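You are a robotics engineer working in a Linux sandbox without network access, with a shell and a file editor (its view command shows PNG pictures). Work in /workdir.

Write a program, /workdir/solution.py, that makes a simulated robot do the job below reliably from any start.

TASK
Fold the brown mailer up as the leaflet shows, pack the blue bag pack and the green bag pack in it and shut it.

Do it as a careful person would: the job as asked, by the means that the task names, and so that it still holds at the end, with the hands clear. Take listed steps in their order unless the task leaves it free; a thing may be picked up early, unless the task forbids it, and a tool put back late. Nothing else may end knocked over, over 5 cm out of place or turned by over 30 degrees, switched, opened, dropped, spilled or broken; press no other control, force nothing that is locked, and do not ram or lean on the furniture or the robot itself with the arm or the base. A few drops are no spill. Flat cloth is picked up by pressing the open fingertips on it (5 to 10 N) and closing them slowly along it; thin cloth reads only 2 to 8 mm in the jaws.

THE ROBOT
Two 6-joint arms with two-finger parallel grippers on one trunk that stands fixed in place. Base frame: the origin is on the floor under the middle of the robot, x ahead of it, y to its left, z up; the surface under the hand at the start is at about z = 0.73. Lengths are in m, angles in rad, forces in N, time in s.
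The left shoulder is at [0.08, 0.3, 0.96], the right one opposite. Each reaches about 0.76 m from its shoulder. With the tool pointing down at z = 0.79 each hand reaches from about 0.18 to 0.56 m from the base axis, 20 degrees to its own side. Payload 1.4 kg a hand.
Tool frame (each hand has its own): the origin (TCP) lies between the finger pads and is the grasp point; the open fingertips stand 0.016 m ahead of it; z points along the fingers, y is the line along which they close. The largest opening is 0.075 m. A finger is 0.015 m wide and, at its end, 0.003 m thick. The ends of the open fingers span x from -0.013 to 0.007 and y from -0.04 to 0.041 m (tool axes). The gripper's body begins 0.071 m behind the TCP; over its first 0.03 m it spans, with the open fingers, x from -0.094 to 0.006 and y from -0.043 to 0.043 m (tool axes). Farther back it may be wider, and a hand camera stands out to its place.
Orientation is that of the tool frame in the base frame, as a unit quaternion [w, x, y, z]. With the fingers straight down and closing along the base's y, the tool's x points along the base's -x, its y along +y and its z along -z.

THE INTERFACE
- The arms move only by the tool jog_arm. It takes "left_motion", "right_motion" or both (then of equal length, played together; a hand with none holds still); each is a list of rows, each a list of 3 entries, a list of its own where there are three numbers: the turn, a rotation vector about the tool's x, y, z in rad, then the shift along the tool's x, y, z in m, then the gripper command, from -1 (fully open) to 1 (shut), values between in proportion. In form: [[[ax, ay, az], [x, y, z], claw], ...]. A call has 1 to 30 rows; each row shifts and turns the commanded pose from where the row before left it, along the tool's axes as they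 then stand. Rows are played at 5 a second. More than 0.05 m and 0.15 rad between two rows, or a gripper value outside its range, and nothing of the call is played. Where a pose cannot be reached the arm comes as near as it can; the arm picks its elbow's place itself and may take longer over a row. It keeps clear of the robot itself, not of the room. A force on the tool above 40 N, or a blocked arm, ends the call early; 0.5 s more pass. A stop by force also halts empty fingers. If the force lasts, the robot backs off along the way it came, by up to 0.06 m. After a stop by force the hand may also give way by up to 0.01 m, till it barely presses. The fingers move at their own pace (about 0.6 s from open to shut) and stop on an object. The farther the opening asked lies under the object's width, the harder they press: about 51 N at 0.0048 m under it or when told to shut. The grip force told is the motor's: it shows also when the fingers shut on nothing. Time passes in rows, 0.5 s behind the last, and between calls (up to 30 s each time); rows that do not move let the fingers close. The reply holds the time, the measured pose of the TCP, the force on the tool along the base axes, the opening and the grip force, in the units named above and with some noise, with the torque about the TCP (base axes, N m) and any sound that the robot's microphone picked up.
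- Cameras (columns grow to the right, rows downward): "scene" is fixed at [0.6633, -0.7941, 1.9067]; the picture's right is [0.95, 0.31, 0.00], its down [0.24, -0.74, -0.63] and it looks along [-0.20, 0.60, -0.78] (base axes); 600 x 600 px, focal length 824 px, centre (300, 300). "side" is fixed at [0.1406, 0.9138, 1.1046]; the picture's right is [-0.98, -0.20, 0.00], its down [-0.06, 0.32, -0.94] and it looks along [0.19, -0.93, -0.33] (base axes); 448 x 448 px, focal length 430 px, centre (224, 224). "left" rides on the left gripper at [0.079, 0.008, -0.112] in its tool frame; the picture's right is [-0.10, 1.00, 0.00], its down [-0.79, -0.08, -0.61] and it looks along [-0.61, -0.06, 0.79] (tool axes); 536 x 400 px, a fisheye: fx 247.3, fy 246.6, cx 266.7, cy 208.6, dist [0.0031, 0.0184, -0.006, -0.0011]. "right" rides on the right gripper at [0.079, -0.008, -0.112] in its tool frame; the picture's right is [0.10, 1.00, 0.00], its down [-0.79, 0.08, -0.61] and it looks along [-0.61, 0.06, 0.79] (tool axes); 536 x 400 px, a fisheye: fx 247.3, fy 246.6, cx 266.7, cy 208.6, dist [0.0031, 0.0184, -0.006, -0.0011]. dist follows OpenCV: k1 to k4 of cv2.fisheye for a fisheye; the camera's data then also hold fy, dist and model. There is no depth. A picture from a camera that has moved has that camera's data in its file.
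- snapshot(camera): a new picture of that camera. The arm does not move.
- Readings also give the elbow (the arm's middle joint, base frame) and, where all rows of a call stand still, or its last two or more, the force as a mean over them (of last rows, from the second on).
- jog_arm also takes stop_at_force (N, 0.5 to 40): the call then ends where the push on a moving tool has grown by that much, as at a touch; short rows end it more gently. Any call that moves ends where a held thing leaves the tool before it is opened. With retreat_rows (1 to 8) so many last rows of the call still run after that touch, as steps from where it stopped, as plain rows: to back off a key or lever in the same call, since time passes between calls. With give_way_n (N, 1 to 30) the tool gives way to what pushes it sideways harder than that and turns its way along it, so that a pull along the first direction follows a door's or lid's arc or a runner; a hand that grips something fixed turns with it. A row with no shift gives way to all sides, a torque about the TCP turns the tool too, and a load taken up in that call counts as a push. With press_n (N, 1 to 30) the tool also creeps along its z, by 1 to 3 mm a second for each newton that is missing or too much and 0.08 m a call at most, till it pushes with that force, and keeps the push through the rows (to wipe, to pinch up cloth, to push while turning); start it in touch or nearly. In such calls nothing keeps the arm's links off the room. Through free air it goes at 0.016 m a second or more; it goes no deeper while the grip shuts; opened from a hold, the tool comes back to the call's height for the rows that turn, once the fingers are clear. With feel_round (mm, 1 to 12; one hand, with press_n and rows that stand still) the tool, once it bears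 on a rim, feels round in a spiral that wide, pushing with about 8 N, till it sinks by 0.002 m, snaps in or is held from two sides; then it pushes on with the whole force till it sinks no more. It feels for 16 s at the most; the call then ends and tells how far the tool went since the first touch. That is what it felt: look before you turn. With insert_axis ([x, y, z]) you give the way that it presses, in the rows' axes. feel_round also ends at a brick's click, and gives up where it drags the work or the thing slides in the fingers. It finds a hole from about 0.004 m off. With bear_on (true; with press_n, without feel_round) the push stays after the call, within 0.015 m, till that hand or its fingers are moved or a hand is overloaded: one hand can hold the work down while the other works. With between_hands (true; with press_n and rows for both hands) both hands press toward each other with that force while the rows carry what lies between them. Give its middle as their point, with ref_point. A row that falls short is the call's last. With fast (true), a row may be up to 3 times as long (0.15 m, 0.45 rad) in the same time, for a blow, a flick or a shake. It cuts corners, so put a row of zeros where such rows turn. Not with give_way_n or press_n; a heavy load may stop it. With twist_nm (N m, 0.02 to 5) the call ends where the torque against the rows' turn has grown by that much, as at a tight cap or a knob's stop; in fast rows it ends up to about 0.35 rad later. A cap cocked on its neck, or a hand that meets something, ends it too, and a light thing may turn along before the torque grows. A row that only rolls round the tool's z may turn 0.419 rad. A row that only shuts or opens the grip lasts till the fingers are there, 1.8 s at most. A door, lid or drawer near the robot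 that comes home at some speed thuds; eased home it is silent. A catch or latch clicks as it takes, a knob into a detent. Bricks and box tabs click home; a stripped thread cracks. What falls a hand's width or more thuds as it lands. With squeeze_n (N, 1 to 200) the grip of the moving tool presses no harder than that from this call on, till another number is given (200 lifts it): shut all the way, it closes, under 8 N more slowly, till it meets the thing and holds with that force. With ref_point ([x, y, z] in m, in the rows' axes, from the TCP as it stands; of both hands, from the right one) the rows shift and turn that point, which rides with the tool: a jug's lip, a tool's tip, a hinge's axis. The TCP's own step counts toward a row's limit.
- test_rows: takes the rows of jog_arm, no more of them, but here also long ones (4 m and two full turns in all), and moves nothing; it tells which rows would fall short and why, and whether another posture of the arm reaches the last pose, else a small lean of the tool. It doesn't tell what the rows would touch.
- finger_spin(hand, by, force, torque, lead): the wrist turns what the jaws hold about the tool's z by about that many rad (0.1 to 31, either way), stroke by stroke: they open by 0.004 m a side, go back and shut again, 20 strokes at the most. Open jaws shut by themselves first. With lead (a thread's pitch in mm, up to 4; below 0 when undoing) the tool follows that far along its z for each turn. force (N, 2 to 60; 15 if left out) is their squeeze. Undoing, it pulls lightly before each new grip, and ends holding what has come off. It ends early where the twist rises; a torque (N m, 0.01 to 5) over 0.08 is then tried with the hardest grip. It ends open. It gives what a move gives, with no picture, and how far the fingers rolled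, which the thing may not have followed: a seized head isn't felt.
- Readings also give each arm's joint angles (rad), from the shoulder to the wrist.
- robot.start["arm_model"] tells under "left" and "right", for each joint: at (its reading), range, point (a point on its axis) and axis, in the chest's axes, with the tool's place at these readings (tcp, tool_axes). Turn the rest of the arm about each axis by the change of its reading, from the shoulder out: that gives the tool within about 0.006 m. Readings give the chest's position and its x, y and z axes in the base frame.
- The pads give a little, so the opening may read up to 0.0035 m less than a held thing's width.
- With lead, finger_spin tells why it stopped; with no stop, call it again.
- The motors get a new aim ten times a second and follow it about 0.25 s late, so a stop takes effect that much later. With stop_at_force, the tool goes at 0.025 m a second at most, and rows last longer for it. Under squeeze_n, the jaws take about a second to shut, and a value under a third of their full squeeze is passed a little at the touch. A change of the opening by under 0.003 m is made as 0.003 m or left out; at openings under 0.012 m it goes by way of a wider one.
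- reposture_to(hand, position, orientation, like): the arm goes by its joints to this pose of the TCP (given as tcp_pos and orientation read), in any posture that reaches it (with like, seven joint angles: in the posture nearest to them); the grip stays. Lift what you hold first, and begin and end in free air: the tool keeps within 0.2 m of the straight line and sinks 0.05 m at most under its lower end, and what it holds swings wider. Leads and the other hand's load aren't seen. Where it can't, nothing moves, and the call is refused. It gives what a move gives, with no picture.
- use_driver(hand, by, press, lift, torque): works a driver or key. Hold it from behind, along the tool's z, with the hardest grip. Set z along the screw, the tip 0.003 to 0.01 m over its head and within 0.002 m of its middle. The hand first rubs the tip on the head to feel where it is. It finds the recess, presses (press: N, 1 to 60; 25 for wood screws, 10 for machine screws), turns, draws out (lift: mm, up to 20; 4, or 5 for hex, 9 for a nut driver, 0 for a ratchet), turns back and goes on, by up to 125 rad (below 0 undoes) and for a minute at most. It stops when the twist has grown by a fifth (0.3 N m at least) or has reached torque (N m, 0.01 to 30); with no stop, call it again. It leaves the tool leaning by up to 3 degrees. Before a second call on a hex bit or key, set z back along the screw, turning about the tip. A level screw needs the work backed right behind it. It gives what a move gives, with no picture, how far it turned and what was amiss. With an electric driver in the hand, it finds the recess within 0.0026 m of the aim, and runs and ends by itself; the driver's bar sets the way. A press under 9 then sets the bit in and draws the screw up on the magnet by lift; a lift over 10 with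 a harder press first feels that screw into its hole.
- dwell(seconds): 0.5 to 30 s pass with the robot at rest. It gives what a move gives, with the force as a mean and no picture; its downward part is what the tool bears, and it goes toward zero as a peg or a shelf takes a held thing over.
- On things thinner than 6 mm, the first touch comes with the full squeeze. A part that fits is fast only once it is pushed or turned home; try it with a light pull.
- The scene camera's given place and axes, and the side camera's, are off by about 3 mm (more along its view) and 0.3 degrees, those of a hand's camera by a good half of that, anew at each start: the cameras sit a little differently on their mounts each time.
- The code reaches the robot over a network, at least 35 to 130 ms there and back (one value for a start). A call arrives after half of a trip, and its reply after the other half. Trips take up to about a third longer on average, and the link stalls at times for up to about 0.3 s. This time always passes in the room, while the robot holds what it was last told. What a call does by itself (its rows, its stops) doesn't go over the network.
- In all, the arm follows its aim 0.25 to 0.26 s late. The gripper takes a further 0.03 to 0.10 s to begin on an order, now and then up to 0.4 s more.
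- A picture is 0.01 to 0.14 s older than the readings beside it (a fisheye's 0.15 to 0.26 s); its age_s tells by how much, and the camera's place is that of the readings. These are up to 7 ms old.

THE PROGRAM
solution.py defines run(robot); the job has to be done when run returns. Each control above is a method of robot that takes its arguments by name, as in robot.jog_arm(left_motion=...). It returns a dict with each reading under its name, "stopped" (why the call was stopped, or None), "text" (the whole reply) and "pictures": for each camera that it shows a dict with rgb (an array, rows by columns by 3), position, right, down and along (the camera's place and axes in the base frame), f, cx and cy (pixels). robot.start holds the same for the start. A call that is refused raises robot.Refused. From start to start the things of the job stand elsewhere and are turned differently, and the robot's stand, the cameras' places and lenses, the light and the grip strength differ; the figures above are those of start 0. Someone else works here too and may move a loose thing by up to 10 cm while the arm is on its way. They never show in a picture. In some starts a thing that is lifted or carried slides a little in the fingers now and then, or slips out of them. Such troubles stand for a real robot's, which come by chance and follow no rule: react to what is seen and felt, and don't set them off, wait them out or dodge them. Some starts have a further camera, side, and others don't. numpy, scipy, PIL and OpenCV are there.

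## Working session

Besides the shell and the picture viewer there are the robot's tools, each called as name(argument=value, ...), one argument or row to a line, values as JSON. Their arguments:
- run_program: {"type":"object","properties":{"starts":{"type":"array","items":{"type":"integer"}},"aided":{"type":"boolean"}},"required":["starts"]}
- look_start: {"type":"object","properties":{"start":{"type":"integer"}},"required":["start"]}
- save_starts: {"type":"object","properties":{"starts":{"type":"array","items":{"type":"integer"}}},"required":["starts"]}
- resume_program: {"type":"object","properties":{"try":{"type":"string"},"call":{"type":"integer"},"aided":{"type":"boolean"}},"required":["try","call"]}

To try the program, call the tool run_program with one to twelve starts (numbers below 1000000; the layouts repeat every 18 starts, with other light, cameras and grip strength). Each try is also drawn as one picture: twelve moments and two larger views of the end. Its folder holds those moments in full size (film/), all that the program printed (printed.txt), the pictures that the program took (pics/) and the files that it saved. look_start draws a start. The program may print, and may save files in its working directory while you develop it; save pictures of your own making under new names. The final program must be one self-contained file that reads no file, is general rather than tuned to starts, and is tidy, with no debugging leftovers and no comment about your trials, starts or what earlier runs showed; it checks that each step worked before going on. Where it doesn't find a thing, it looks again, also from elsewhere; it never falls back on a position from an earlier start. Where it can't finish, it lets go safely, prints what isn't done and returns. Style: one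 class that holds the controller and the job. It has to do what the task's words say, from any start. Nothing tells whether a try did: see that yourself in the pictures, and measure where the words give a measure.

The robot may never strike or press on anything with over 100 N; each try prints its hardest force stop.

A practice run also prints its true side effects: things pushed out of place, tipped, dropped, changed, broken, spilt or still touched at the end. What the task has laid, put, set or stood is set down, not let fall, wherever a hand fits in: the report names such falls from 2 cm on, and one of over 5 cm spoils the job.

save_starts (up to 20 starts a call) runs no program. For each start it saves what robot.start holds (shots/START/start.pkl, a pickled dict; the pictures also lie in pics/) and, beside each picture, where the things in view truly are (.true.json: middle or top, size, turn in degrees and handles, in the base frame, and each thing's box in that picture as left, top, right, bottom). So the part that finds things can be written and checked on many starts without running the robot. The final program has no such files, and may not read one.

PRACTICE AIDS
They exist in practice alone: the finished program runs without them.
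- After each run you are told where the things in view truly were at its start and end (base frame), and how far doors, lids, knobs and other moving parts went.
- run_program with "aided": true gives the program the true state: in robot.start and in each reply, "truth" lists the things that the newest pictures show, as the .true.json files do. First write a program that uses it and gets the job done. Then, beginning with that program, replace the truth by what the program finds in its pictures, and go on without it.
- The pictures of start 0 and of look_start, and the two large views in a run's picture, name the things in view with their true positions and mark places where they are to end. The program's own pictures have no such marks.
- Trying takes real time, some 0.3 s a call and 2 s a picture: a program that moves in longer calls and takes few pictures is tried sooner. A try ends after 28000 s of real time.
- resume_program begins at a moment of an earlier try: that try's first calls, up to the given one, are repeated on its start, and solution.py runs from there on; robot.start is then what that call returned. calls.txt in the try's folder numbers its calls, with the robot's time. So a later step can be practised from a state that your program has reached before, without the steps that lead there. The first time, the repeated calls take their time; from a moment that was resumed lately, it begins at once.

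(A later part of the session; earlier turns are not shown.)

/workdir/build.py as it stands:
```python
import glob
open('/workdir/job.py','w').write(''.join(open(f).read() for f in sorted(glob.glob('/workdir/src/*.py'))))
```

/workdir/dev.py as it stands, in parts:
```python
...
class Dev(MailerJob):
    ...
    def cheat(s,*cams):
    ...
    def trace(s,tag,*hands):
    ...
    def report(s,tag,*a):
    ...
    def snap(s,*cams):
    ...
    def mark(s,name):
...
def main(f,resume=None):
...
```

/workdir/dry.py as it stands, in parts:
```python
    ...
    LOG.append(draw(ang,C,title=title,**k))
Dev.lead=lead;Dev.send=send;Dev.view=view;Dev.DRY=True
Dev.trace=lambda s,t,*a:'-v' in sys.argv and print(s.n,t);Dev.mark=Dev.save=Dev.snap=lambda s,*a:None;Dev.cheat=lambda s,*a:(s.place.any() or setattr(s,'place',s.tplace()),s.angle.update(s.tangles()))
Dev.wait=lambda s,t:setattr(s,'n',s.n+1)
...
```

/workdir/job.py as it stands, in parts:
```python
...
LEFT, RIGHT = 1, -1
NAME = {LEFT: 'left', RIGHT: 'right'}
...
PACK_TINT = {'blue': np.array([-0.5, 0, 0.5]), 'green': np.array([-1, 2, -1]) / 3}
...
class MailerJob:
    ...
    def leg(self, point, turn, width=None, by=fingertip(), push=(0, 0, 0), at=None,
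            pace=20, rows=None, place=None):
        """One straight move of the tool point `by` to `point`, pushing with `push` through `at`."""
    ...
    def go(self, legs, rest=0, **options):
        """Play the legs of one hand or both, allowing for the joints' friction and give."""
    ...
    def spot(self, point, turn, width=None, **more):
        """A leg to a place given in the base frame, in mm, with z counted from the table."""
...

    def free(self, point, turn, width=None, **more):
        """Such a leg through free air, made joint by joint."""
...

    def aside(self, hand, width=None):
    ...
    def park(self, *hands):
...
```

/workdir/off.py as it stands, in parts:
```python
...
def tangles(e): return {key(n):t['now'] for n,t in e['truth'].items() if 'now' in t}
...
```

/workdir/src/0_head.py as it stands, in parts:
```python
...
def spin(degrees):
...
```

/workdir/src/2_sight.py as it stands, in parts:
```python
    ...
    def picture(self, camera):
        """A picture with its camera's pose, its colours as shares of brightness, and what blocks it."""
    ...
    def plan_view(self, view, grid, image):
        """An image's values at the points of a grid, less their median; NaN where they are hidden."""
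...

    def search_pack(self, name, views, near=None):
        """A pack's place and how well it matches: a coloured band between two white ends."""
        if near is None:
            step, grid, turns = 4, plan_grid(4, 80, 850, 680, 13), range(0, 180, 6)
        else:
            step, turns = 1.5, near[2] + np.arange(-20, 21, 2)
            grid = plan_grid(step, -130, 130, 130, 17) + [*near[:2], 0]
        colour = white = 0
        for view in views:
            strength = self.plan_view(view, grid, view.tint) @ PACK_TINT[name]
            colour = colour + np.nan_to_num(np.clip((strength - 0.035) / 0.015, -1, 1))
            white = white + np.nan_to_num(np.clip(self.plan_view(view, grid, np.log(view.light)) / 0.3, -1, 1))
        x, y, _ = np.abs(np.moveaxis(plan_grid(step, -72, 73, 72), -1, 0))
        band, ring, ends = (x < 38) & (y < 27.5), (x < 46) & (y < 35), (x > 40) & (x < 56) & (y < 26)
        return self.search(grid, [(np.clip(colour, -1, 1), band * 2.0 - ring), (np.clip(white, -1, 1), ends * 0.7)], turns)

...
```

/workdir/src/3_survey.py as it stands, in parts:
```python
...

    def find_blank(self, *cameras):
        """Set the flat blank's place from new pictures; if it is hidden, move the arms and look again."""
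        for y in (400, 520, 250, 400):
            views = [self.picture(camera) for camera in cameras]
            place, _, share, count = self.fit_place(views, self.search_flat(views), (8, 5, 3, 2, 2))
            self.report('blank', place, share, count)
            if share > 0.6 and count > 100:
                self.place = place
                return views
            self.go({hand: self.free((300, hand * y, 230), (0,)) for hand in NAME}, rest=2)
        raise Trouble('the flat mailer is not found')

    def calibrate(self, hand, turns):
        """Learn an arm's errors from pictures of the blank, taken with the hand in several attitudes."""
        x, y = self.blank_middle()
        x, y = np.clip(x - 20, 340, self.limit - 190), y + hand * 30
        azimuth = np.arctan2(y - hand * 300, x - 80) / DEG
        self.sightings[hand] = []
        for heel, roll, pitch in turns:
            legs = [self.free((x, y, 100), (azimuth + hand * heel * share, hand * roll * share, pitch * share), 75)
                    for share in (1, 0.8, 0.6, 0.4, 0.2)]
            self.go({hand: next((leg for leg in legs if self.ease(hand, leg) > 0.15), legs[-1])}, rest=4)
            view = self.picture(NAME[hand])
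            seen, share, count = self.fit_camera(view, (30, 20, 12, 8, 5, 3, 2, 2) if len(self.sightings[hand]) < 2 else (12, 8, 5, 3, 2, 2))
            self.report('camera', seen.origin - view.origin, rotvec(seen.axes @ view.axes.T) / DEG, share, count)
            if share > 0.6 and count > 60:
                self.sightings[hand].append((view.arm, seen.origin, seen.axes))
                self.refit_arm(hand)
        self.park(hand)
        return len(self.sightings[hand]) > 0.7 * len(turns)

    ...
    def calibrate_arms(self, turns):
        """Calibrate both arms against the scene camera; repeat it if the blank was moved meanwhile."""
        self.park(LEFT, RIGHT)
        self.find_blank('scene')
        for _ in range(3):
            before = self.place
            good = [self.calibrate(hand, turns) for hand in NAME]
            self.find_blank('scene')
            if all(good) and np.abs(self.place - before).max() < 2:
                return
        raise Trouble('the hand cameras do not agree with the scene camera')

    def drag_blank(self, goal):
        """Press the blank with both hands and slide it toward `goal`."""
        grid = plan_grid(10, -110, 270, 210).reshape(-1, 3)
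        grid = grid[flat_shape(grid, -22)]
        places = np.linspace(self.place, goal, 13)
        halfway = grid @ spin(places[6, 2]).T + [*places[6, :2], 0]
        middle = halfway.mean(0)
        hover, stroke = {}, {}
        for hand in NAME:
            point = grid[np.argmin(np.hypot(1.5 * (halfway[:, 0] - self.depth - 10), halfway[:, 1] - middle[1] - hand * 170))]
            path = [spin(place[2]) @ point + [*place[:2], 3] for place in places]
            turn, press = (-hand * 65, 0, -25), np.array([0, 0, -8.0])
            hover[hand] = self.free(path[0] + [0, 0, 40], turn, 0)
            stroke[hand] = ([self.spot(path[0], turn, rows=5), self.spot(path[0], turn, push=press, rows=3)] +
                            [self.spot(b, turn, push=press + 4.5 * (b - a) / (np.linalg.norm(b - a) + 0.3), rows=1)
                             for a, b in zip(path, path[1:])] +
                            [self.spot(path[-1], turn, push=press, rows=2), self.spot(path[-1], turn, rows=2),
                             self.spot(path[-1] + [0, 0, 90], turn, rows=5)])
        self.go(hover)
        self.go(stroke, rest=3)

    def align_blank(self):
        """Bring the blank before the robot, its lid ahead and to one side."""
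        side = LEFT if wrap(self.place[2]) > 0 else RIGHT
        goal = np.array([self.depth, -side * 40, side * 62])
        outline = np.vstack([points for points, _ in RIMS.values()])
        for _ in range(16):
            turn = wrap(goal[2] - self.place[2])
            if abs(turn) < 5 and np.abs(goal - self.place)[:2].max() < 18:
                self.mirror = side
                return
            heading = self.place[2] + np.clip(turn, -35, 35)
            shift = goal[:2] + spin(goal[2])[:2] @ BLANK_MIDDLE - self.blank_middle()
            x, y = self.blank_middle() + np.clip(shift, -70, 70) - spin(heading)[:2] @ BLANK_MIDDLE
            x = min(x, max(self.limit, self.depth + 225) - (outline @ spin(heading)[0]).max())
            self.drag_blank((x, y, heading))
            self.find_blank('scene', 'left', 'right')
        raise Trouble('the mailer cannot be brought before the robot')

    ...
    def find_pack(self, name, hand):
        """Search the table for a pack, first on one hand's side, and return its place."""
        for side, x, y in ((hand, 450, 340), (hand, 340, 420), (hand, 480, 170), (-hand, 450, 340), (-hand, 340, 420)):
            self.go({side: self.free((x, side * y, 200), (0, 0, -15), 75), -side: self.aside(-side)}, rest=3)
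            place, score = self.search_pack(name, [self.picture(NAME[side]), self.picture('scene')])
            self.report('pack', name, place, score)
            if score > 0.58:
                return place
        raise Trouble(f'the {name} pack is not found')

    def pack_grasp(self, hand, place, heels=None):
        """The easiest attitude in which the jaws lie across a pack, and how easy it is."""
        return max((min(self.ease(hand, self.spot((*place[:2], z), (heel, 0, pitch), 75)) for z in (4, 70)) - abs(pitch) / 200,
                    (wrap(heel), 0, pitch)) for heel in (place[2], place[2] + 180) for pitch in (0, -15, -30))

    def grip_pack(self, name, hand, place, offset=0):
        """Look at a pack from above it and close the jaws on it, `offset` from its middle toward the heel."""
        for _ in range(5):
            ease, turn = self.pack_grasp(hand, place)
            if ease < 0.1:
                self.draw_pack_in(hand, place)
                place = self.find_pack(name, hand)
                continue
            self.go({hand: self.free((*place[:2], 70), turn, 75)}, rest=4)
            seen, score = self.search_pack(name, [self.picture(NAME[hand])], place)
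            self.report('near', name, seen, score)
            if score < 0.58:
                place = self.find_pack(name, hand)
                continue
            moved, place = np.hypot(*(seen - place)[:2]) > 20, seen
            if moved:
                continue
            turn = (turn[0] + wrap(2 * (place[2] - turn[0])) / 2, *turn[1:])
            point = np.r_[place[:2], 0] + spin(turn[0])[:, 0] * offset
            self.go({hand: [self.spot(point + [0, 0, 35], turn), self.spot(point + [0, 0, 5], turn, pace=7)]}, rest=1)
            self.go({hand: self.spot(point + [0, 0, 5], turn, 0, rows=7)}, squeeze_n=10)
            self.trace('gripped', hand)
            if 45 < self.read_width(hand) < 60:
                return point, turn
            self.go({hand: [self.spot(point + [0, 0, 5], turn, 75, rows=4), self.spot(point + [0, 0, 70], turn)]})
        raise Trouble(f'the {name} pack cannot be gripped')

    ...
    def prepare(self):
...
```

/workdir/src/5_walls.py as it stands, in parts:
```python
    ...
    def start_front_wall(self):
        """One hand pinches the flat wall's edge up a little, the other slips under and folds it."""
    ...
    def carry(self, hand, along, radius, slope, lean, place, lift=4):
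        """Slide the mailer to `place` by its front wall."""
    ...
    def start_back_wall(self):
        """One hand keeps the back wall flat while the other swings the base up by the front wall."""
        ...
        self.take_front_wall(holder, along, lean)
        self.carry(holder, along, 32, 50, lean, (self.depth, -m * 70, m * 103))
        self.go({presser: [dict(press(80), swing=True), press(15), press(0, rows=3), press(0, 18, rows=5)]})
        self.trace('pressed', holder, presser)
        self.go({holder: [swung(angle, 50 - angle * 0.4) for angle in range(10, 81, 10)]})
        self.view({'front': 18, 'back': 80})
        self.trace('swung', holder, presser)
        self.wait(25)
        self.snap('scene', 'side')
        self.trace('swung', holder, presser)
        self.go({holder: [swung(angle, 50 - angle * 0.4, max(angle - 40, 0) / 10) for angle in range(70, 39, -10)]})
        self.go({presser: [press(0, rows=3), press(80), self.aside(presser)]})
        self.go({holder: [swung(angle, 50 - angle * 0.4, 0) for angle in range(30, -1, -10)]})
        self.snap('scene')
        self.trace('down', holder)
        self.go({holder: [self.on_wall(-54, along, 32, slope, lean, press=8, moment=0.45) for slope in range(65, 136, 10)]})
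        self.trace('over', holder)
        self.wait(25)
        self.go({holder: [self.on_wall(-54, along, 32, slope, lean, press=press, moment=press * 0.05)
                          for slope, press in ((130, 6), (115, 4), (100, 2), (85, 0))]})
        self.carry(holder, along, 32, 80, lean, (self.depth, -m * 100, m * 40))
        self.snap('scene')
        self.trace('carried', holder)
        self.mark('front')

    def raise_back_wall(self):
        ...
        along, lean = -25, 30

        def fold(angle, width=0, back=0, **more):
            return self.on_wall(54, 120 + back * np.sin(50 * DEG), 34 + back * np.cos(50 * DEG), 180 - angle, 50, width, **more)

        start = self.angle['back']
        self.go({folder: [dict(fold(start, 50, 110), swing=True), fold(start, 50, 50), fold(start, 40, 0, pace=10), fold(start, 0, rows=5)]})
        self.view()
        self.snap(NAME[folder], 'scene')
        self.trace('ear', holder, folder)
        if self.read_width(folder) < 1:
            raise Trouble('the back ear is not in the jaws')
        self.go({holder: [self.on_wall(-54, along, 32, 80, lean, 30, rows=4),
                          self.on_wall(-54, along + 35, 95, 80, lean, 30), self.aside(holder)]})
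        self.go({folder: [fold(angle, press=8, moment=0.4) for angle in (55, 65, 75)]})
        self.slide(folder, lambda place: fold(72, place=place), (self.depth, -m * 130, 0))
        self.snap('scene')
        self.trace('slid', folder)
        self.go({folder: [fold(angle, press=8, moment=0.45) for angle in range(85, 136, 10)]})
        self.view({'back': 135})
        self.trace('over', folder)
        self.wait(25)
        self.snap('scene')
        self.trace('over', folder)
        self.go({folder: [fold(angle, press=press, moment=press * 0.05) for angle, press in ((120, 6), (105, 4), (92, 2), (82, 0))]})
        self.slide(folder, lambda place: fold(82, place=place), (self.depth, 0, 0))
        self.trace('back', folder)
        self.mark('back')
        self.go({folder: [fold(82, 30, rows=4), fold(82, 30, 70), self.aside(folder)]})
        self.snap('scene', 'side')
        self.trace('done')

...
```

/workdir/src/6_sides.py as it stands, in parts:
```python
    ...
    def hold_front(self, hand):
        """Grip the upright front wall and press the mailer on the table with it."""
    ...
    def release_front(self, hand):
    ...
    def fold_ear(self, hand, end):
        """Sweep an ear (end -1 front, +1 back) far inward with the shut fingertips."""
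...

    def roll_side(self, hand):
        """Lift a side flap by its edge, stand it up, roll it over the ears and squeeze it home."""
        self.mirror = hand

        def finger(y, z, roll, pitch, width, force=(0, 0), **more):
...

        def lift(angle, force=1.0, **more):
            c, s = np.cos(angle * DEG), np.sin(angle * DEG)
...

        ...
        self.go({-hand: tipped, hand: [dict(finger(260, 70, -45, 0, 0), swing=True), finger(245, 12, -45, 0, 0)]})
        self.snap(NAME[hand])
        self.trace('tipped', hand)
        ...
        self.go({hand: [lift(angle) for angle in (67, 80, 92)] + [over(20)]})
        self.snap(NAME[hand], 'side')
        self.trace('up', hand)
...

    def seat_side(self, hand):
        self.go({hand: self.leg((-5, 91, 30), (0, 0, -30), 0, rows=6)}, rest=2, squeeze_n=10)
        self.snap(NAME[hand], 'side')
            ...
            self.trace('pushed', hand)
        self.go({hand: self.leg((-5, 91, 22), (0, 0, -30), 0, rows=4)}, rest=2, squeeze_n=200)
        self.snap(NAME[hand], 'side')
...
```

```bash
cd /workdir && python - <<'E'
s=open('src/3_survey.py').read()
s=s.replace("""            legs = [self.free((x, y, 100), (azimuth + hand * heel * share, hand * roll * share, pitch * share), 75)
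                    for share in (1, 0.8, 0.6, 0.4, 0.2)]
""","""            legs = [self.free(np.array([x, y, 100]) - back * spin(azimuth)[:, 0],
                              (azimuth + hand * heel * share, hand * roll * share, pitch), 75)
                    for share in (1, 0.8, 0.6, 0.4) for back in (0, 40, 80, 120, 160)]
""")
s=s.replace("""                             self.spot(path[-1] + [0, 0, 90], turn, rows=5)])
        self.go(hover)
        self.go(stroke, rest=3)""","""                             self.spot(path[-1] + [0, 0, 40], turn, rows=3), self.aside(hand)])
        self.go(hover)
        self.go(stroke)""")
s=s.replace("self.find_blank('scene', 'left', 'right')","self.find_blank('scene')")
s=s.replace("""        for side, x, y in ((hand, 450, 340), (hand, 340, 420), (hand, 480, 170), (-hand, 450, 340), (-hand, 340, 420)):
            self.go({side: self.free((x, side * y, 200), (0, 0, -15), 75), -side: self.aside(-side)}, rest=3)
            place, score = self.search_pack(name, [self.picture(NAME[side]), self.picture('scene')])
            self.report('pack', name, place, score)
            if score > 0.58:
                return place
""","""        for side, x, y in ((hand, 420, 350), (hand, 290, 400), (hand, 450, 170), (-hand, 420, 350), (-hand, 290, 400)):
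            self.go({side: self.free((x, side * y, 200), (0, 0, -8), 75), -side: self.aside(-side)}, rest=3)
            for camera in (NAME[side], 'scene'):
                place, score = self.search_pack(name, self.picture(camera))
                self.report('pack', name, place, score)
                if score > 0.62:
                    return place
""")
s=s.replace("self.search_pack(name, [self.picture(NAME[hand])], ","self.search_pack(name, self.picture(NAME[hand]), ")
s=s.replace("def find_blank(self, *cameras):","def find_blank(self):").replace("views = [self.picture(camera) for camera in cameras]","views = [self.picture('scene')]").replace("find_blank('scene')","find_blank()")
s=s.replace("""        self.park(LEFT, RIGHT)
        self.find_blank()
        for _ in range(3):
            before""","""        for _ in range(3):
            before""")
s=s.replace("def pack_grasp(self, hand, place, heels=None):","def pack_grasp(self, hand, place):")
open('src/3_survey.py','w').write(s)
s=open('src/2_sight.py').read()
s=s.replace("def search_pack(self, name, views, near=None):","def search_pack(self, name, view, near=None):")
s=s.replace("""        colour = white = 0
        for view in views:
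            strength = self.plan_view(view, grid, view.tint) @ PACK_TINT[name]
            colour = colour + np.nan_to_num(np.clip((strength - 0.035) / 0.015, -1, 1))
            white = white + np.nan_to_num(np.clip(self.plan_view(view, grid, np.log(view.light)) / 0.3, -1, 1))
""","""        strength = self.plan_view(view, grid, view.tint) @ PACK_TINT[name]
        colour = np.nan_to_num(np.clip((strength - 0.035) / 0.015, -1, 1))
        white = np.nan_to_num(np.clip(self.plan_view(view, grid, np.log(view.light)) / 0.3, -1, 1))
""").replace("[(np.clip(colour, -1, 1), band * 2.0 - ring), (np.clip(white, -1, 1), ends * 0.7)]","[(colour, band * 2.0 - ring), (white, ends * 0.7)]")
open('src/2_sight.py','w').write(s)
s=open('src/5_walls.py').read()
s=s.replace("        self.snap('scene', 'side')\n","").replace("        self.snap('scene')\n","        self.snap('scene')\n").replace("        self.snap(NAME[folder], 'scene')\n","")
open('src/5_walls.py','w').write(s)
E
cat > solution.py <<'E'
import sys,os; sys.path.insert(0,'/workdir')
from dev import *
def f(d):
    d.QUIET=True
    d.prepare();d.mark('ready')
    d.start_front_wall();d.snap('scene');d.trace('set');d.mark('started')
    d.angle['front']=d.tangles()['front']
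    d.start_back_wall()
    d.angle.update(d.tangles())
    d.raise_back_wall();d.snap('scene');d.trace('set')
run=main(f)
E
python build.py
```

```text
(no output)
```

run_program(
  starts=[1,7,16,9],
  aided=true,
)

```text
start 1: the program ran to its end; ended at 385 s after 124 calls; force stops 0; side effects: none; picture: runs/040_start1/film.png
truly, at the start (base frame, m): brown mailer middle [0.295, -0.028, 0.731], turned -123.0 degrees; blue bag pack middle [0.411, 0.255, 0.738], turned 143.0 degrees; brown mailer inside top [0.299, -0.03, 0.733], turned -123.0 degrees; green bag pack middle [0.487, -0.384, 0.738], turned 65.0 degrees; brown mailer right lid wing middle [0.378, -0.205, 0.731], turned to 0.0 degrees (shut 90.0, open 0.0); brown mailer left front ear middle [0.289, 0.112, 0.731], turned to -0.0 degrees (shut 90.0, open 0.0); brown mailer left outer wall middle [0.363, 0.075, 0.731], turned to -0.0 degrees (shut 90.0, open 0.0); brown mailer left wall top middle [0.381, 0.103, 0.731], turned to 0.0 degrees (shut 90.0, open 0.0); brown mailer left inner wall middle [0.398, 0.13, 0.731], turned to 0.0 degrees (shut 90.0, open 0.0); brown mailer right back ear middle [0.302, -0.168, 0.731], turned to 0.0 degrees (shut 90.0, open 0.0); brown mailer lid middle [0.434, -0.118, 0.731], turned to -0.0 degrees (shut 90.0, open 0.0); brown mailer tuck flap middle [0.499, -0.161, 0.731], turned to -0.0 degrees (shut 90.0, open 0.0); brown mailer front wall middle [0.226, 0.018, 0.731], turned to 0.0 degrees (shut 90.0, open 0.0); brown mailer left back ear middle [0.426, 0.023, 0.731], turned to 0.0 degrees (shut 90.0, open 0.0); brown mailer back wall middle [0.365, -0.073, 0.731], turned to -0.0 degrees (shut 90.0, open 0.0); brown mailer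 right outer wall middle [0.228, -0.131, 0.731], turned to -0.0 degrees (shut 90.0, open 0.0)
truly, at the end (base frame, m): brown mailer middle [0.393, -0.005, 0.731], turned -91.0 degrees; blue bag pack middle [0.365, 0.471, 0.738], turned -177.0 degrees; brown mailer inside top [0.397, -0.005, 0.733], turned -91.0 degrees; green bag pack middle [0.374, -0.462, 0.738], turned 0.0 degrees; brown mailer right inner wall middle [0.389, -0.194, 0.732], turned to 0.2 degrees (shut 90.0, open 0.0); brown mailer left inner wall middle [0.396, 0.183, 0.734], turned to 1.1 degrees (shut 90.0, open 0.0); brown mailer right wall top middle [0.39, -0.161, 0.732], turned to 0.2 degrees (shut 90.0, open 0.0); brown mailer right front ear middle [0.332, -0.118, 0.759], turned to -1.3 degrees (shut 90.0, open 0.0); brown mailer left wall top middle [0.396, 0.15, 0.732], turned to 1.1 degrees (shut 90.0, open 0.0); brown mailer right lid wing middle [0.47, -0.11, 0.841], turned to -0.1 degrees (shut 90.0, open 0.0); brown mailer left front ear middle [0.336, 0.109, 0.759], turned to -1.3 degrees (shut 90.0, open 0.0); brown mailer right outer wall middle [0.391, -0.128, 0.732], turned to 0.1 degrees (shut 90.0, open 0.0); brown mailer right back ear middle [0.451, -0.12, 0.759], turned to -1.4 degrees (shut 90.0, open 0.0); brown mailer left lid wing middle [0.473, 0.097, 0.841], turned to 1.0 degrees (shut 90.0, open 0.0); brown mailer left outer wall middle [0.395, 0.118, 0.732], turned to 0.6 degrees (shut 90.0, open 0.0); brown mailer left back ear middle [0.455, 0.107, 0.759], turned to -0.6 degrees (shut 90.0, open 0.0)
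truly, parts that move: brown mailer right lid wing turns from 90 (shut) to 0 (open) degrees: 0 at the start, -1 to 1.2 on the way, -0.1 at the end; brown mailer left front ear turns from 90 (shut) to 0 (open) degrees: -0 at the start, -2.2 to 0.1 on the way, -1.3 at the end; brown mailer left outer wall turns from 90 (shut) to 0 (open) degrees: -0 at the start, -0 to 2.7 on the way, 0.6 at the end; brown mailer left wall top turns from 90 (shut) to 0 (open) degrees: 0 at the start, 0 to 6.4 on the way, 1.1 at the end; brown mailer left inner wall turns from 90 (shut) to 0 (open) degrees: 0 at the start, -0.1 to 5.8 on the way, 1.1 at the end; brown mailer right back ear turns from 90 (shut) to 0 (open) degrees: 0 at the start, -3.7 to 3.8 on the way, -1.4 at the end; brown mailer lid turns from 90 (shut) to 0 (open) degrees: -0 at the start, -0.2 to 0.4 on the way, -0.2 at the end; brown mailer tuck flap turns from 90 (shut) to 0 (open) degrees: -0 at the start, -0 to 0.1 on the way, 0.1 at the end
MARK ready 80
MARK started 95
MARK front 111
MARK back 122

start 7: the program ran to its end; ended at 383 s after 129 calls; force stops 0; side effects: none; picture: runs/040_start7/film.png
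truly, at the start (base frame, m): brown mailer middle [0.428, -0.045, 0.731], turned -76.0 degrees; blue bag pack middle [0.487, 0.255, 0.738], turned 167.0 degrees; brown mailer inside top [0.431, -0.044, 0.733], turned -76.0 degrees; green bag pack middle [0.616, -0.266, 0.738], turned 96.0 degrees; brown mailer left front ear middle [0.321, 0.046, 0.731], turned to -0.0 degrees (shut 90.0, open 0.0); brown mailer left wall top middle [0.39, 0.107, 0.731], turned to 0.0 degrees (shut 90.0, open 0.0); brown mailer left inner wall middle [0.383, 0.138, 0.731], turned to 0.0 degrees (shut 90.0, open 0.0); brown mailer left outer wall middle [0.398, 0.075, 0.731], turned to -0.0 degrees (shut 90.0, open 0.0); brown mailer left back ear middle [0.48, 0.085, 0.731], turned to 0.0 degrees (shut 90.0, open 0.0); brown mailer front wall middle [0.347, -0.065, 0.731], turned to 0.0 degrees (shut 90.0, open 0.0); brown mailer back wall middle [0.509, -0.025, 0.731], turned to -0.0 degrees (shut 90.0, open 0.0); brown mailer left lid wing middle [0.564, 0.095, 0.731], turned to 0.0 degrees (shut 90.0, open 0.0); brown mailer right front ear middle [0.375, -0.175, 0.731], turned to -0.0 degrees (shut 90.0, open 0.0); brown mailer lid middle [0.588, -0.005, 0.731], turned to -0.0 degrees (shut 90.0, open 0.0); brown mailer right outer wall middle [0.457, -0.164, 0.731], turned to -0.0 degrees (shut 90.0, open 0.0); brown mailer right back ear middle [0.534, -0.136, 0.731], turned to 0.0 degrees (shut 90.0, open 0.0)
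truly, at the end (base frame, m): brown mailer middle [0.45, -0.004, 0.732], turned -84.0 degrees; blue bag pack middle [0.408, 0.468, 0.738], turned -179.0 degrees; brown mailer inside top [0.454, -0.004, 0.733], turned -84.0 degrees; green bag pack middle [0.414, -0.471, 0.738], turned 179.0 degrees; brown mailer left inner wall middle [0.431, 0.183, 0.732], turned to -0.0 degrees (shut 90.0, open 0.0); brown mailer right inner wall middle [0.469, -0.191, 0.732], turned to -0.0 degrees (shut 90.0, open 0.0); brown mailer right front ear middle [0.401, -0.123, 0.759], turned to -1.4 degrees (shut 90.0, open 0.0); brown mailer left wall top middle [0.435, 0.151, 0.732], turned to 0.6 degrees (shut 90.0, open 0.0); brown mailer left front ear middle [0.379, 0.103, 0.759], turned to -1.3 degrees (shut 90.0, open 0.0); brown mailer right wall top middle [0.466, -0.159, 0.732], turned to 0.1 degrees (shut 90.0, open 0.0); brown mailer left outer wall middle [0.438, 0.118, 0.732], turned to 0.2 degrees (shut 90.0, open 0.0); brown mailer left lid wing middle [0.518, 0.107, 0.841], turned to -1.5 degrees (shut 90.0, open 0.0); brown mailer right outer wall middle [0.462, -0.127, 0.732], turned to -0.0 degrees (shut 90.0, open 0.0); brown mailer left back ear middle [0.499, 0.115, 0.759], turned to -1.1 degrees (shut 90.0, open 0.0); brown mailer right lid wing middle [0.537, -0.1, 0.841], turned to 1.3 degrees (shut 90.0, open 0.0); brown mailer right back ear middle [0.521, -0.111, 0.759], turned to -1.4 degrees (shut 90.0, open 0.0)
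truly, parts that move: brown mailer left front ear turns from 90 (shut) to 0 (open) degrees: -0 at the start, -1.5 to 0.4 on the way, -1.3 at the end; brown mailer left wall top turns from 90 (shut) to 0 (open) degrees: 0 at the start, 0 to 0.6 on the way, 0.6 at the end; brown mailer left inner wall turns from 90 (shut) to 0 (open) degrees: 0 at the start, 0 to 0 on the way, -0 at the end; brown mailer left outer wall turns from 90 (shut) to 0 (open) degrees: -0 at the start, -0 to 2.7 on the way, 0.2 at the end; brown mailer left back ear turns from 90 (shut) to 0 (open) degrees: 0 at the start, -4.9 to 2.1 on the way, -1.1 at the end; brown mailer front wall turns from 90 (shut) to 0 (open) degrees: 0 at the start, 0 to 135.6 on the way, 78.1 at the end; brown mailer back wall turns from 90 (shut) to 0 (open) degrees: -0 at the start, -0 to 135.6 on the way, 80.5 at the end; brown mailer left lid wing turns from 90 (shut) to 0 (open) degrees: 0 at the start, -1.5 to 1.4 on the way, -1.5 at the end
MARK ready 85
MARK started 100
MARK front 116
MARK back 127

start 16: the program ran to its end; ended at 398 s after 129 calls; force stops 0; side effects: none; picture: runs/040_start16/film.png
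truly, at the start (base frame, m): brown mailer middle [0.508, -0.143, 0.731], turned 29.0 degrees; blue bag pack middle [0.609, 0.276, 0.738], turned 138.0 degrees; brown mailer inside top [0.506, -0.139, 0.733], turned 29.0 degrees; green bag pack middle [0.58, -0.358, 0.738], turned -87.0 degrees; brown mailer left inner wall middle [0.344, -0.235, 0.731], turned to -0.0 degrees (shut 90.0, open 0.0); brown mailer left front ear middle [0.449, -0.27, 0.731], turned to -0.0 degrees (shut 90.0, open 0.0); brown mailer left wall top middle [0.372, -0.219, 0.731], turned to -0.0 degrees (shut 90.0, open 0.0); brown mailer left outer wall middle [0.401, -0.203, 0.731], turned to -0.0 degrees (shut 90.0, open 0.0)
truly, at the end (base frame, m): brown mailer middle [0.473, -0.002, 0.731], turned -86.0 degrees; blue bag pack middle [0.424, 0.476, 0.738], turned -179.0 degrees; brown mailer inside top [0.477, -0.002, 0.733], turned -86.0 degrees; green bag pack middle [0.439, -0.468, 0.738], turned 179.0 degrees; brown mailer left inner wall middle [0.46, 0.186, 0.733], turned to -0.0 degrees (shut 90.0, open 0.0); brown mailer right inner wall middle [0.486, -0.19, 0.733], turned to 0.4 degrees (shut 90.0, open 0.0); brown mailer right front ear middle [0.421, -0.119, 0.759], turned to -1.2 degrees (shut 90.0, open 0.0); brown mailer left front ear middle [0.406, 0.107, 0.759], turned to -1.1 degrees (shut 90.0, open 0.0); brown mailer left wall top middle [0.463, 0.153, 0.732], turned to 0.5 degrees (shut 90.0, open 0.0); brown mailer right wall top middle [0.484, -0.158, 0.732], turned to 0.5 degrees (shut 90.0, open 0.0); brown mailer left outer wall middle [0.465, 0.121, 0.732], turned to 0.6 degrees (shut 90.0, open 0.0); brown mailer right outer wall middle [0.481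, -0.125, 0.732], turned to 0.8 degrees (shut 90.0, open 0.0); brown mailer left lid wing middle [0.541, 0.106, 0.842], turned to -1.0 degrees (shut 90.0, open 0.0); brown mailer right lid wing middle [0.554, -0.101, 0.842], turned to 1.3 degrees (shut 90.0, open 0.0); brown mailer left back ear middle [0.525, 0.115, 0.759], turned to -1.2 degrees (shut 90.0, open 0.0); brown mailer right back ear middle [0.54, -0.111, 0.759], turned to -1.2 degrees (shut 90.0, open 0.0)
truly, parts that move: brown mailer left inner wall turns from 90 (shut) to 0 (open) degrees: -0 at the start, -0 to -0 on the way, -0 at the end; brown mailer left front ear turns from 90 (shut) to 0 (open) degrees: -0 at the start, -1.2 to -0 on the way, -1.1 at the end; brown mailer left wall top turns from 90 (shut) to 0 (open) degrees: -0 at the start, -0 to 0.5 on the way, 0.5 at the end; brown mailer left outer wall turns from 90 (shut) to 0 (open) degrees: -0 at the start, -0 to 2.7 on the way, 0.6 at the end; brown mailer left back ear turns from 90 (shut) to 0 (open) degrees: 0 at the start, -5.5 to 1.4 on the way, -1.2 at the end; brown mailer front wall turns from 90 (shut) to 0 (open) degrees: 0 at the start, 0 to 135.3 on the way, 79.6 at the end; brown mailer tuck flap turns from 90 (shut) to 0 (open) degrees: -0 at the start, -0 to -0 on the way, 0 at the end; brown mailer left lid wing turns from 90 (shut) to 0 (open) degrees: 0 at the start, -2.8 to 1.2 on the way, -1 at the end
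MARK ready 86
MARK started 101
MARK front 117
MARK back 127

start 9: the program ran to its end; ended at 243 s after 100 calls; force stops 0; side effects: none; picture: runs/040_start9/film.png
truly, at the start (base frame, m): brown mailer middle [0.533, -0.047, 0.731], turned 47.0 degrees; blue bag pack middle [0.489, 0.256, 0.738], turned -22.0 degrees; brown mailer inside top [0.53, -0.045, 0.733], turned 47.0 degrees; green bag pack middle [0.354, -0.359, 0.738], turned 30.0 degrees; brown mailer tuck flap middle [0.354, 0.117, 0.731], turned to -0.0 degrees (shut 90.0, open 0.0); brown mailer left inner wall middle [0.406, -0.186, 0.731], turned to 0.0 degrees (shut 90.0, open 0.0); brown mailer lid middle [0.411, 0.065, 0.731], turned to -0.0 degrees (shut 90.0, open 0.0); brown mailer left wall top middle [0.427, -0.162, 0.731], turned to 0.0 degrees (shut 90.0, open 0.0); brown mailer left lid wing middle [0.341, -0.011, 0.731], turned to 0.0 degrees (shut 90.0, open 0.0); brown mailer left outer wall middle [0.45, -0.138, 0.731], turned to -0.0 degrees (shut 90.0, open 0.0); brown mailer left back ear middle [0.396, -0.076, 0.731], turned to 0.0 degrees (shut 90.0, open 0.0); brown mailer right lid wing middle [0.481, 0.141, 0.731], turned to 0.0 degrees (shut 90.0, open 0.0); brown mailer left front ear middle [0.516, -0.187, 0.731], turned to -0.0 degrees (shut 90.0, open 0.0); brown mailer back wall middle [0.471, 0.009, 0.731], turned to -0.0 degrees (shut 90.0, open 0.0); brown mailer right back ear middle [0.549, 0.092, 0.731], turned to 0.0 degrees (shut 90.0, open 0.0); brown mailer front wall middle [0.594, -0.104, 0.731], turned to 0.0 degrees (shut 90.0, open 0.0)
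truly, at the end (base frame, m): brown mailer middle [0.444, -0.04, 0.732], turned -24.0 degrees; blue bag pack middle [0.41, 0.474, 0.738], turned 2.0 degrees; brown mailer inside top [0.446, -0.036, 0.733], turned -24.0 degrees; green bag pack middle [0.414, -0.458, 0.738], turned -1.0 degrees; brown mailer right front ear middle [0.514, -0.161, 0.732], turned to 0.1 degrees (shut 90.0, open 0.0); brown mailer right outer wall middle [0.557, -0.09, 0.732], turned to 0.1 degrees (shut 90.0, open 0.0); brown mailer right wall top middle [0.587, -0.104, 0.732], turned to -0.0 degrees (shut 90.0, open 0.0); brown mailer front wall middle [0.41, -0.116, 0.732], turned to -0.0 degrees (shut 90.0, open 0.0); brown mailer right inner wall middle [0.616, -0.117, 0.732], turned to 0.0 degrees (shut 90.0, open 0.0); brown mailer right back ear middle [0.582, -0.011, 0.732], turned to 0.0 degrees (shut 90.0, open 0.0); brown mailer back wall middle [0.479, 0.037, 0.732], turned to 0.0 degrees (shut 90.0, open 0.0); brown mailer left front ear middle [0.307, -0.068, 0.732], turned to 0.0 degrees (shut 90.0, open 0.0); brown mailer left outer wall middle [0.332, 0.011, 0.732], turned to 0.1 degrees (shut 90.0, open 0.0); brown mailer right lid wing middle [0.607, 0.069, 0.732], turned to 0.0 degrees (shut 90.0, open 0.0); brown mailer lid middle [0.512, 0.111, 0.732], turned to -0.0 degrees (shut 90.0, open 0.0); brown mailer left back ear middle [0.375, 0.082, 0.732], turned to 0.0 degrees (shut 90.0, open 0.0)
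truly, parts that move: brown mailer tuck flap turns from 90 (shut) to 0 (open) degrees: -0 at the start, -0 to -0 on the way, 0 at the end; brown mailer left inner wall turns from 90 (shut) to 0 (open) degrees: 0 at the start, 0 to 0 on the way, 0 at the end; brown mailer lid turns from 90 (shut) to 0 (open) degrees: -0 at the start, -0 to -0 on the way, -0 at the end; brown mailer left wall top turns from 90 (shut) to 0 (open) degrees: 0 at the start, 0 to 0.4 on the way, 0.3 at the end; brown mailer left lid wing turns from 90 (shut) to 0 (open) degrees: 0 at the start, 0 to 0.1 on the way, 0 at the end; brown mailer left outer wall turns from 90 (shut) to 0 (open) degrees: -0 at the start, -0 to 0.1 on the way, 0.1 at the end; brown mailer left back ear turns from 90 (shut) to 0 (open) degrees: 0 at the start, 0 to 0 on the way, 0 at the end; brown mailer right lid wing turns from 90 (shut) to 0 (open) degrees: 0 at the start, 0 to 0 on the way, 0 at the end
MARK ready 85
MARK started 100
REACH right 26 30 [-0.2  1.4  1.9 -1.6  0.3  1.5]
TROUBLE reach
```

```bash
cd /workdir; for s in 1 7 16 9; do echo == $s; grep -v "camera\|blank\|pack \|near\|laid\|gripped\|aside" runs/040_start$s/full.txt; done
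```

```text
== 1
[84] pinch r[-84.2  48.    7.5] F[-4.5 -3.2 12.5] w63.3 | [384  31 -58] z-0 t0 front=10
[86] wedge l[-88.5 -65.2  13.4] F[-2.1 -0.6  3.5] w26.3 | [385  30 -58] z-0 t0 front=12
[88] held l[-90.7 -68.   16.4] F[ 3.8 -1.2 -0.7] w2.6 | [384  32 -57] z-0 t0 front=28
[91] folded l[-61.9 -67.2  38.1] F[-3.2  0.5  5.5] w2.6 | [382  35 -57] z-0 t0 front=91
[95] set | [389  32 -88] z0 t0 front=50 Li=2 Lo=3 Lt=2
[97] taken l[-75.5 -25.9  24.1] F[-1.2  1.2  2.1] w2.6 | [389  29 -88] z0 t0 front=50 Li=2 Lo=3 Lt=3
[100] pressed l[-77.1 -30.1  26.6] F[-0.7  1.   2.2] w2.6 r[ 69.9 -17.5   0.6] F[ 2.9  2.2 19.6] w0.0 | [ 395   70 -100] z0 t1 front=49 Li=2?
[101] swung l[ 49.  -37.3 141.3] F[-6.7 -0.5 -2.9] w2.6 r[ 70.3 -17.6   0.2] F[ 1.2  1.2 18.8] w0.0 | [ 386   20 -100] z54 t87 back=87 front=9 Li=2?
[102] swung l[ 49.4 -36.5 140.3] F[-5.1 -0.7 -3.5] w2.6 r[ 69.9 -17.8   0.6] F[ 2.5  2.2 19.6] w0.0 | [ 385   19 -100] z54 t88 back=88 front=8 Li=2?
[106] down l[-79.5 -26.3  26.4] F[-0.3  1.9  2.3] w2.6 | [ 390   74 -101] z2 t1 back=42 front=50
[107] over l[-36.  -25.   22.8] F[-2.6 -0.9  7.7] w2.6 | [ 387   75 -101] z-0 t0 back=42 front=136
[111] carried l[-57.  -24.5  34.8] F[-0.5 -0.4  2.5] w2.6 | [392  89 -39] z2 t1 back=42 front=79
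[113] ear l[-61.1 -26.6  33.6] F[-1.2 -0.5  3.2] w2.6 r[ 77.3 121.5  22.4] F[-0.9  2.8  1.4] w1.9 | [390  94 -38] z2 t1 back=40 front=82
[117] slid r[ 66.9 114.1  39.9] F[-5.5  2.2  1.5] w2.2 | [398 133  -3] z6 t4 back=66 front=81 Rbe=-4
[118] over r[ 20.2 118.4  21.2] F[-1.7  2.9 11.2] w2.2 | [378 126   2] z0 t0 back=134 front=80
[120] over r[ 20.7 118.5  21.4] F[-0.3  2.1 11.3] w2.2 | [379 126   2] z-0 t0 back=135 front=80
[122] back r[ 55.6 123.1  33.7] F[-3.   0.1 -0.3] w1.9 | [394  -6  -1] z2 t1 back=80 front=80
[123] done | [393  -5  -1] z-0 t0 back=80? front=80?
[124] set | [393  -5  -1] z-0 t0 back=80? front=80?
== 7
[89] pinch l[-82.3  50.1   7. ] F[-5.6 -4.7 13. ] w65.1 | [446 -36  61] z-0 t0 front=9
[91] wedge r[-86.8 -69.4  12.9] F[-3.5  1.4  1.9] w26.6 | [446 -26  66] z-0 t0 front=6
[93] held r[-93.4 -67.2   5.6] F[0.9 1.3 0.2] w4.4 | [444 -26  65] z-0 t0 front=10
[96] folded r[-35.1 -69.6  50.3] F[-2.9  4.3  9.2] w2.2 | [458 -14  63] z-0 t0 front=82
[100] set | [438 -23  92] z0 t0 front=46
[102] taken r[-71.9 -25.1  28.3] F[-2.5  3.8  3.5] w2.6 | [438 -23  93] z0 t0 front=45
[105] pressed r[-72.6 -30.7  32.5] F[-0.4  0.6  2.7] w2.6 l[ 73.5 -17.2  -1.3] F[-0.2 -1.  19.3] w0.0 | [442 -64 104] z-0 t0 front=49
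[106] swung r[ 52.  -28.9 148.7] F[-6.1  5.   0.7] w2.6 l[ 73.7 -17.7  -1.2] F[ 1.  -1.7 19.5] w0.0 | [432 -20 105] z54 t80 back=80 front=18 Lo=2 Ro=2
[107] swung r[ 52.8 -28.2 148.1] F[-4.4  4.5  1. ] w2.6 l[ 74.  -17.5  -1.6] F[ 0.  -2.2 19.6] w0.0 | [432 -20 105] z54 t81 back=81 front=17 Lo=2 Ro=2
[111] down r[-72.9 -27.4  31.5] F[1.2 4.6 3.3] w2.6 | [439 -67 106] z-0 t0 back=36 front=49
[112] over r[-15.5 -32.8  29.3] F[-0.4  3.9 10.6] w2.6 | [446 -63 105] z-0 t0 back=36 front=135
[116] carried r[-46.7 -25.2  41.7] F[-5.  -0.1  7. ] w2.6 | [450 -92  43] z0 t0 back=36 front=78
[118] ear r[-46.9 -25.8  41.6] F[-4.4  0.3  4.9] w2.6 l[ 89.2 121.6  18.7] F[2.  5.1 4.2] w2.2 | [451 -93  42] z0 t0 back=36 front=78
[122] slid l[ 71.2 115.4  38.9] F[-8.3  3.1  0.9] w1.9 | [ 456 -142    7] z4 t3 back=68 front=78 Lbe=-5
[123] over l[ 19.9 118.4  21.4] F[-3.8  2.3 13.6] w1.9 | [ 431 -133    1] z4 t3 back=135 front=78 Lbe=-4 Lo=3
[125] over l[ 19.6 117.9  20.9] F[-1.4  1.7 13.2] w1.9 | [ 431 -133    1] z4 t2 back=136 front=78 Lbe=-3 Lo=2
[127] back l[ 62.3 122.6  34.2] F[-3.9 -0.6  0.6] w1.9 | [451  -5   6] z0 t0 back=80 front=78 Lbe=-3
[128] done | [450  -4   6] z0 t0 back=80? front=78?
[129] set | [450  -4   6] z0 t0 back=80? front=78?
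== 16
[90] pinch l[-81.8  50.6   6.5] F[-6.  -4.4 13.2] w65.2 | [466 -45  65] z-0 t0 front=10
[92] wedge r[-87.1 -65.3  14.8] F[-3.5  2.5  1.7] w26.0 | [467 -40  66] z-0 t0 front=9
[94] held r[-90.5 -67.2  10.1] F[-0.4  0.7  0.5] w5.3 | [466 -40  67] z-0 t0 front=15
[97] folded r[-48.7 -69.9  44.3] F[-5.3  5.5  7.6] w2.5 | [466 -41  67] z4 t2 front=88 Ro=2
[101] set | [461 -30  94] z0 t0 front=48
[103] taken r[-71.1 -23.8  27.1] F[-1.2  4.2  2.2] w2.5 | [463 -28  94] z0 t0 front=48
[106] pressed r[-75.1 -28.1  28.8] F[-0.5  3.   2.4] w2.5 l[ 75.1 -18.1   0.1] F[ 0.7 -1.6 18.3] w0.0 | [467 -71 105] z0 t0 front=50
[107] swung r[ 59.9 -24.6 143.1] F[-6.1  7.  -1.2] w2.7 l[ 74.2 -18.2   0.3] F[ 1.3  0.1 18.4] w0.0 | [455 -20 107] z54 t89 back=89 front=7
[108] swung r[ 59.6 -24.1 142.8] F[-4.9  4.8 -0.7] w2.5 l[ 74.3 -18.8  -0. ] F[ 2.1 -0.4 18.2] w0.0 | [455 -20 107] z54 t89 back=89 front=7
[112] down r[-76.6 -25.1  27.8] F[-0.1  4.2  2.8] w2.5 | [466 -72 105] z0 t0 back=40 front=50
[113] over r[-20.7 -26.8  22.8] F[-1.2  1.8  9.2] w2.5 | [468 -62 106] z-0 t0 back=41 front=135
[117] carried r[-53.3 -21.8  36.2] F[-5.1  0.3  1.3] w2.5 | [466 -95  43] z-0 t0 back=41 front=79
[118] ear r[-53.9 -22.   35.7] F[-5.5 -0.2  4.2] w2.5 l[ 79.6 123.5  23.3] F[-0.1  6.6  3.6] w2.0 | [466 -96  43] z0 t0 back=41 front=80
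[122] slid l[ 57.  121.7  34. ] F[-7.3  2.6  4.1] w2.0 | [ 463 -133    6] z2 t1 back=71 front=80 Lbe=-6 Lw=-3
[123] over l[ 21.3 117.8  23. ] F[-3.1  2.8 13.8] w2.0 | [ 456 -131   -1] z4 t3 back=136 front=80 Lbe=-4 Lo=3
[125] over l[ 22.1 117.2  23.8] F[-3.4  2.4 12.4] w2.0 | [ 457 -131   -1] z4 t3 back=137 front=80 Lbe=-3 Lo=2 Rbe=-4
[127] back l[ 61.5 119.7  37.4] F[-5.2  1.2  1. ] w2.0 | [474  -3   4] z4 t3 back=82 front=80 Lbe=-3 Lo=2
[128] done | [473  -2   4] z-0 t0 back=82? front=80?
[129] set | [473  -2   4] z-0 t0 back=82? front=80?
== 9
[89] pinch l[-76.4  48.7   5.4] F[-3.2 -3.6 11.2] w58.8 | [445 -40  66] z-0 t0 
[91] wedge r[-82.5 -64.5  20.5] F[-1.6  3.   3.4] w25.8 | [445 -40  66] z-0 t0 
[93] held r[-94.9 -65.8   1.3] F[-0.5  1.6 -0.4] w0.0 | [445 -40  66] z-0 t0 
[96] folded r[-64.3 -62.2  18.6] F[-5.7  4.5  0.1] w0.0 | [444 -40  66] z0 t0 
[100] set | [444 -40  66] z0 t0 
[100] end l[432.5 134.  192.4] F[ 0.8 -2.6  0.6] w74.8 r[-115.1  -73.    81.8] F[ 0.3  1.1 -1.2] w23.9 | [444 -40  66] z0 t0 
```

```bash
cd /workdir
python - <<'E'
s=open('src/5_walls.py').read()
s=s.replace("for slope in range(65, 136, 10)]","for slope in range(67, 148, 10)]")
s=s.replace("for slope, press in ((130, 6), (115, 4), (100, 2), (85, 0))]","for slope, press in ((135, 6), (120, 4), (105, 2), (90, 0))]")
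s=s.replace("self.carry(holder, along, 32, 80, lean,","self.carry(holder, along, 32, 87, lean,").replace("32, 80, lean, 30, rows=4)","32, 87, lean, 30, rows=4)").replace("95, 80, lean, 30)","95, 87, lean, 30)")
s=s.replace("for angle in range(85, 136, 10)]","for angle in range(87, 148, 10)]").replace("self.view({'back': 135})","self.view({'back': 147})")
s=s.replace("((120, 6), (105, 4), (92, 2), (82, 0))","((133, 6), (118, 4), (103, 2), (89, 0))").replace("fold(82","fold(89")
s=s.replace("        self.trace('over', holder)\n","        self.view({'front': 147})\n        self.trace('over', holder)\n")
open('src/5_walls.py','w').write(s)
s=open('src/6_sides.py').read()
s=s.replace("    def roll_side(self, hand):","""    def stand_back_wall(self, hand):
        \"\"\"Nudge the back wall upright from behind, by the lid's wing.\"\"\"
        self.mirror = hand

        def finger(x, y=112, z=118, **more):
            return self.leg((x, y, z), (75, 15, 24), 0, **more)

        self.go({hand: [dict(finger(130, 190, 130), swing=True), finger(130), finger(48, pace=10)]}, rest=2)
        self.view()
        self.snap('scene')
        self.trace('nudged', hand)
        self.go({hand: [finger(80), finger(80, 190, 130)]})

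    def roll_side(self, hand):""")
a=s.index("    def seat_side");b=s.index("        self.go({hand: self.leg((-5, 91, 22), (0, 0, -30), 0, rows=4)}, rest=2, squeeze_n=200)")
s=s[:a]+"    def seat_side(self, hand):\n"+s[b:]
s=s.replace("self.snap(NAME[hand], 'side')","self.snap(NAME[hand])").replace("self.snap('scene', 'side')","self.snap('scene')")
open('src/6_sides.py','w').write(s)
E
cat > solution.py <<'E'
import sys,os; sys.path.insert(0,'/workdir')
from dev import *
def f(d):
    d.angle['front']=d.tangles()['front']
    d.start_back_wall()
    d.angle.update(d.tangles())
    d.raise_back_wall();d.cheat('scene');d.angle.update(front=87,back=87);d.trace('set');d.mark('walls')
    d.watch=['l','tf','llW','rlW','bw']
    d.hold_front(-1);d.cheat('scene')
    d.fold_ear(1,-1);d.fold_ear(1,1);d.park(1);d.release_front(-1);d.cheat('scene')
    d.hold_front(1);d.cheat('scene')
    d.fold_ear(-1,-1);d.fold_ear(-1,1);d.mark('ears')
    d.stand_back_wall(-1);d.cheat('scene');d.trace('stood');d.mark('stood')
    d.roll_side(-1)
run=main(f,('040_start16','started'))
E
sed -i "s/^Dev.lead=lead/Dev.say=lambda *a:None;Dev.lead=lead/; s/Dev.cheat=lambda s,\*a:(s.place.any() or setattr(s,'place',s.tplace()),s.angle.update(s.tangles()))/Dev.cheat=lambda s,*a:None/" dry.py; python dry.py 1 2 3 2>&1 | tail -40
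```

```text
  view 1  r {'fw': -1.5}
REACH left 6 76 [-0.3  0.8  1.2  1.6  1.1 -0.7]
  call 116 (76): lim -1.18 l 4 23; hands 80 1; slab 154 1; body -89 42; tips -49 65; far -632;
  view 2  l {'lbe': -1.5, 'llW': -0.7}
  call 120 (20): lim 0.15 l 5 1; hands 80 1; slab 137 20; body -39 1; tips -21 1; far -583;
  call 121 (25): lim -0.02 l 3 25; hands 80 1; slab 166 1; body 35 2; tips 28 1; far -674;
  view 3  l {'lbe': -1.5, 'lfe': 5.4, 'liw': 6.6, 'llW': -0.7}
  view 4  l {'lfe': 8.4}
  view 4  r {'fw': -1.5}
  call 132 (14): lim 0.26 l 6 12; hands 39 12; slab 192 1; body 52 1; tips 16 1; far -549; card 9 llW l 12;
  view 5  l {'fw': 7.6, 'lfe': 1.3, 'llW': 8.8}
  view 5  r {'fw': -1.5}
  call 135 (13): lim 0.44 l 4 8; hands 80 1; slab 245 13; body 52 13; tips 16 13; far -652; card 6 l l 13;
  view 6  l {'l': 5.9, 'tf': 6.1, 'lbe': 7.6}
  view 6  r {'fw': -1.5}
  call 136 (21): lim 0.31 l 6 19; hands 31 19; slab 183 18; body 26 19; tips 14 11; far -636; card 3 llW l 8;
  view 7  l {'lbe': 6.6}
  view 7  r {'fw': -1.5}
  view 8  l {'fw': -1.5}
  view 8  r {'rfe': 5.4}
  view 9  l {'fw': -1.5}
  view 9  r {'rfe': 4.9}
  call 149 (14): lim 0.39 r 4 8; hands 80 1; slab 245 14; body 52 14; tips 16 14; far -651; card 6 l r 14;
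  view 10  l {'fw': -1.5}
  view 10  r {'l': 5.6, 'tf': 6.1}
  call 150 (21): lim 0.34 r 6 18; hands 31 19; slab 192 18; body 27 19; tips 16 1; far -635; card 0 rlW r 9;
  view 11  l {'fw': -1.5}
  view 11  r {'rbe': 3.3}
REACH right 16 56 [0.  1.4 0.2 1.6 1.2 1.3]
  call 153 (58): lim -1.12 r 3 41; hands 80 1; slab 164 41; body 80 41; tips 81 41; far -677; card 6 rlW r 54;
  view 12  l {'fw': -1.5}
REACH right 0 11 [0.2 1.3 0.5 1.7 1.2 1.4]
  call 156 (11): lim -0.83 r 4 11; hands 80 1; slab 207 4; body 122 4; tips 96 4; far -646; card 5 rlW r 1;
REACH right 0 24 [ 0.   1.8 -0.6  2.3  1.2  1.2]
  call 157 (48): lim -0.77 r 4 2; hands 80 1; slab 181 1; body 38 48; tips 11 48; far -667; card 21 tf l 1;
  call 162 (5): lim 1.15 r 3 3; hands 25 5; slab 122 5; body 120 5; tips 56 5; far -520; card 8 l r 5;
  call 163 (5): lim 1.14 r 3 1; hands 24 1; slab 123 1; body 95 5; tips 32 5; far -520; card 3 rlW r 3;
  call 164 (3): lim 1.2 r 3 1; hands 31 1; slab 129 3; body 80 3; tips 18 3; far -519; card 3 rlW r 2;
  call 165 (6): lim 1.2 r 3 1; hands 37 1; slab 131 1; body 80 1; tips 18 1; far -519; card 4 rlW r 1;
  call 166 (19): lim 0.38 r 4 19; hands 35 5; slab 103 9; body 81 1; tips 19 1; far -520; card 3 rlW r 1;
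```

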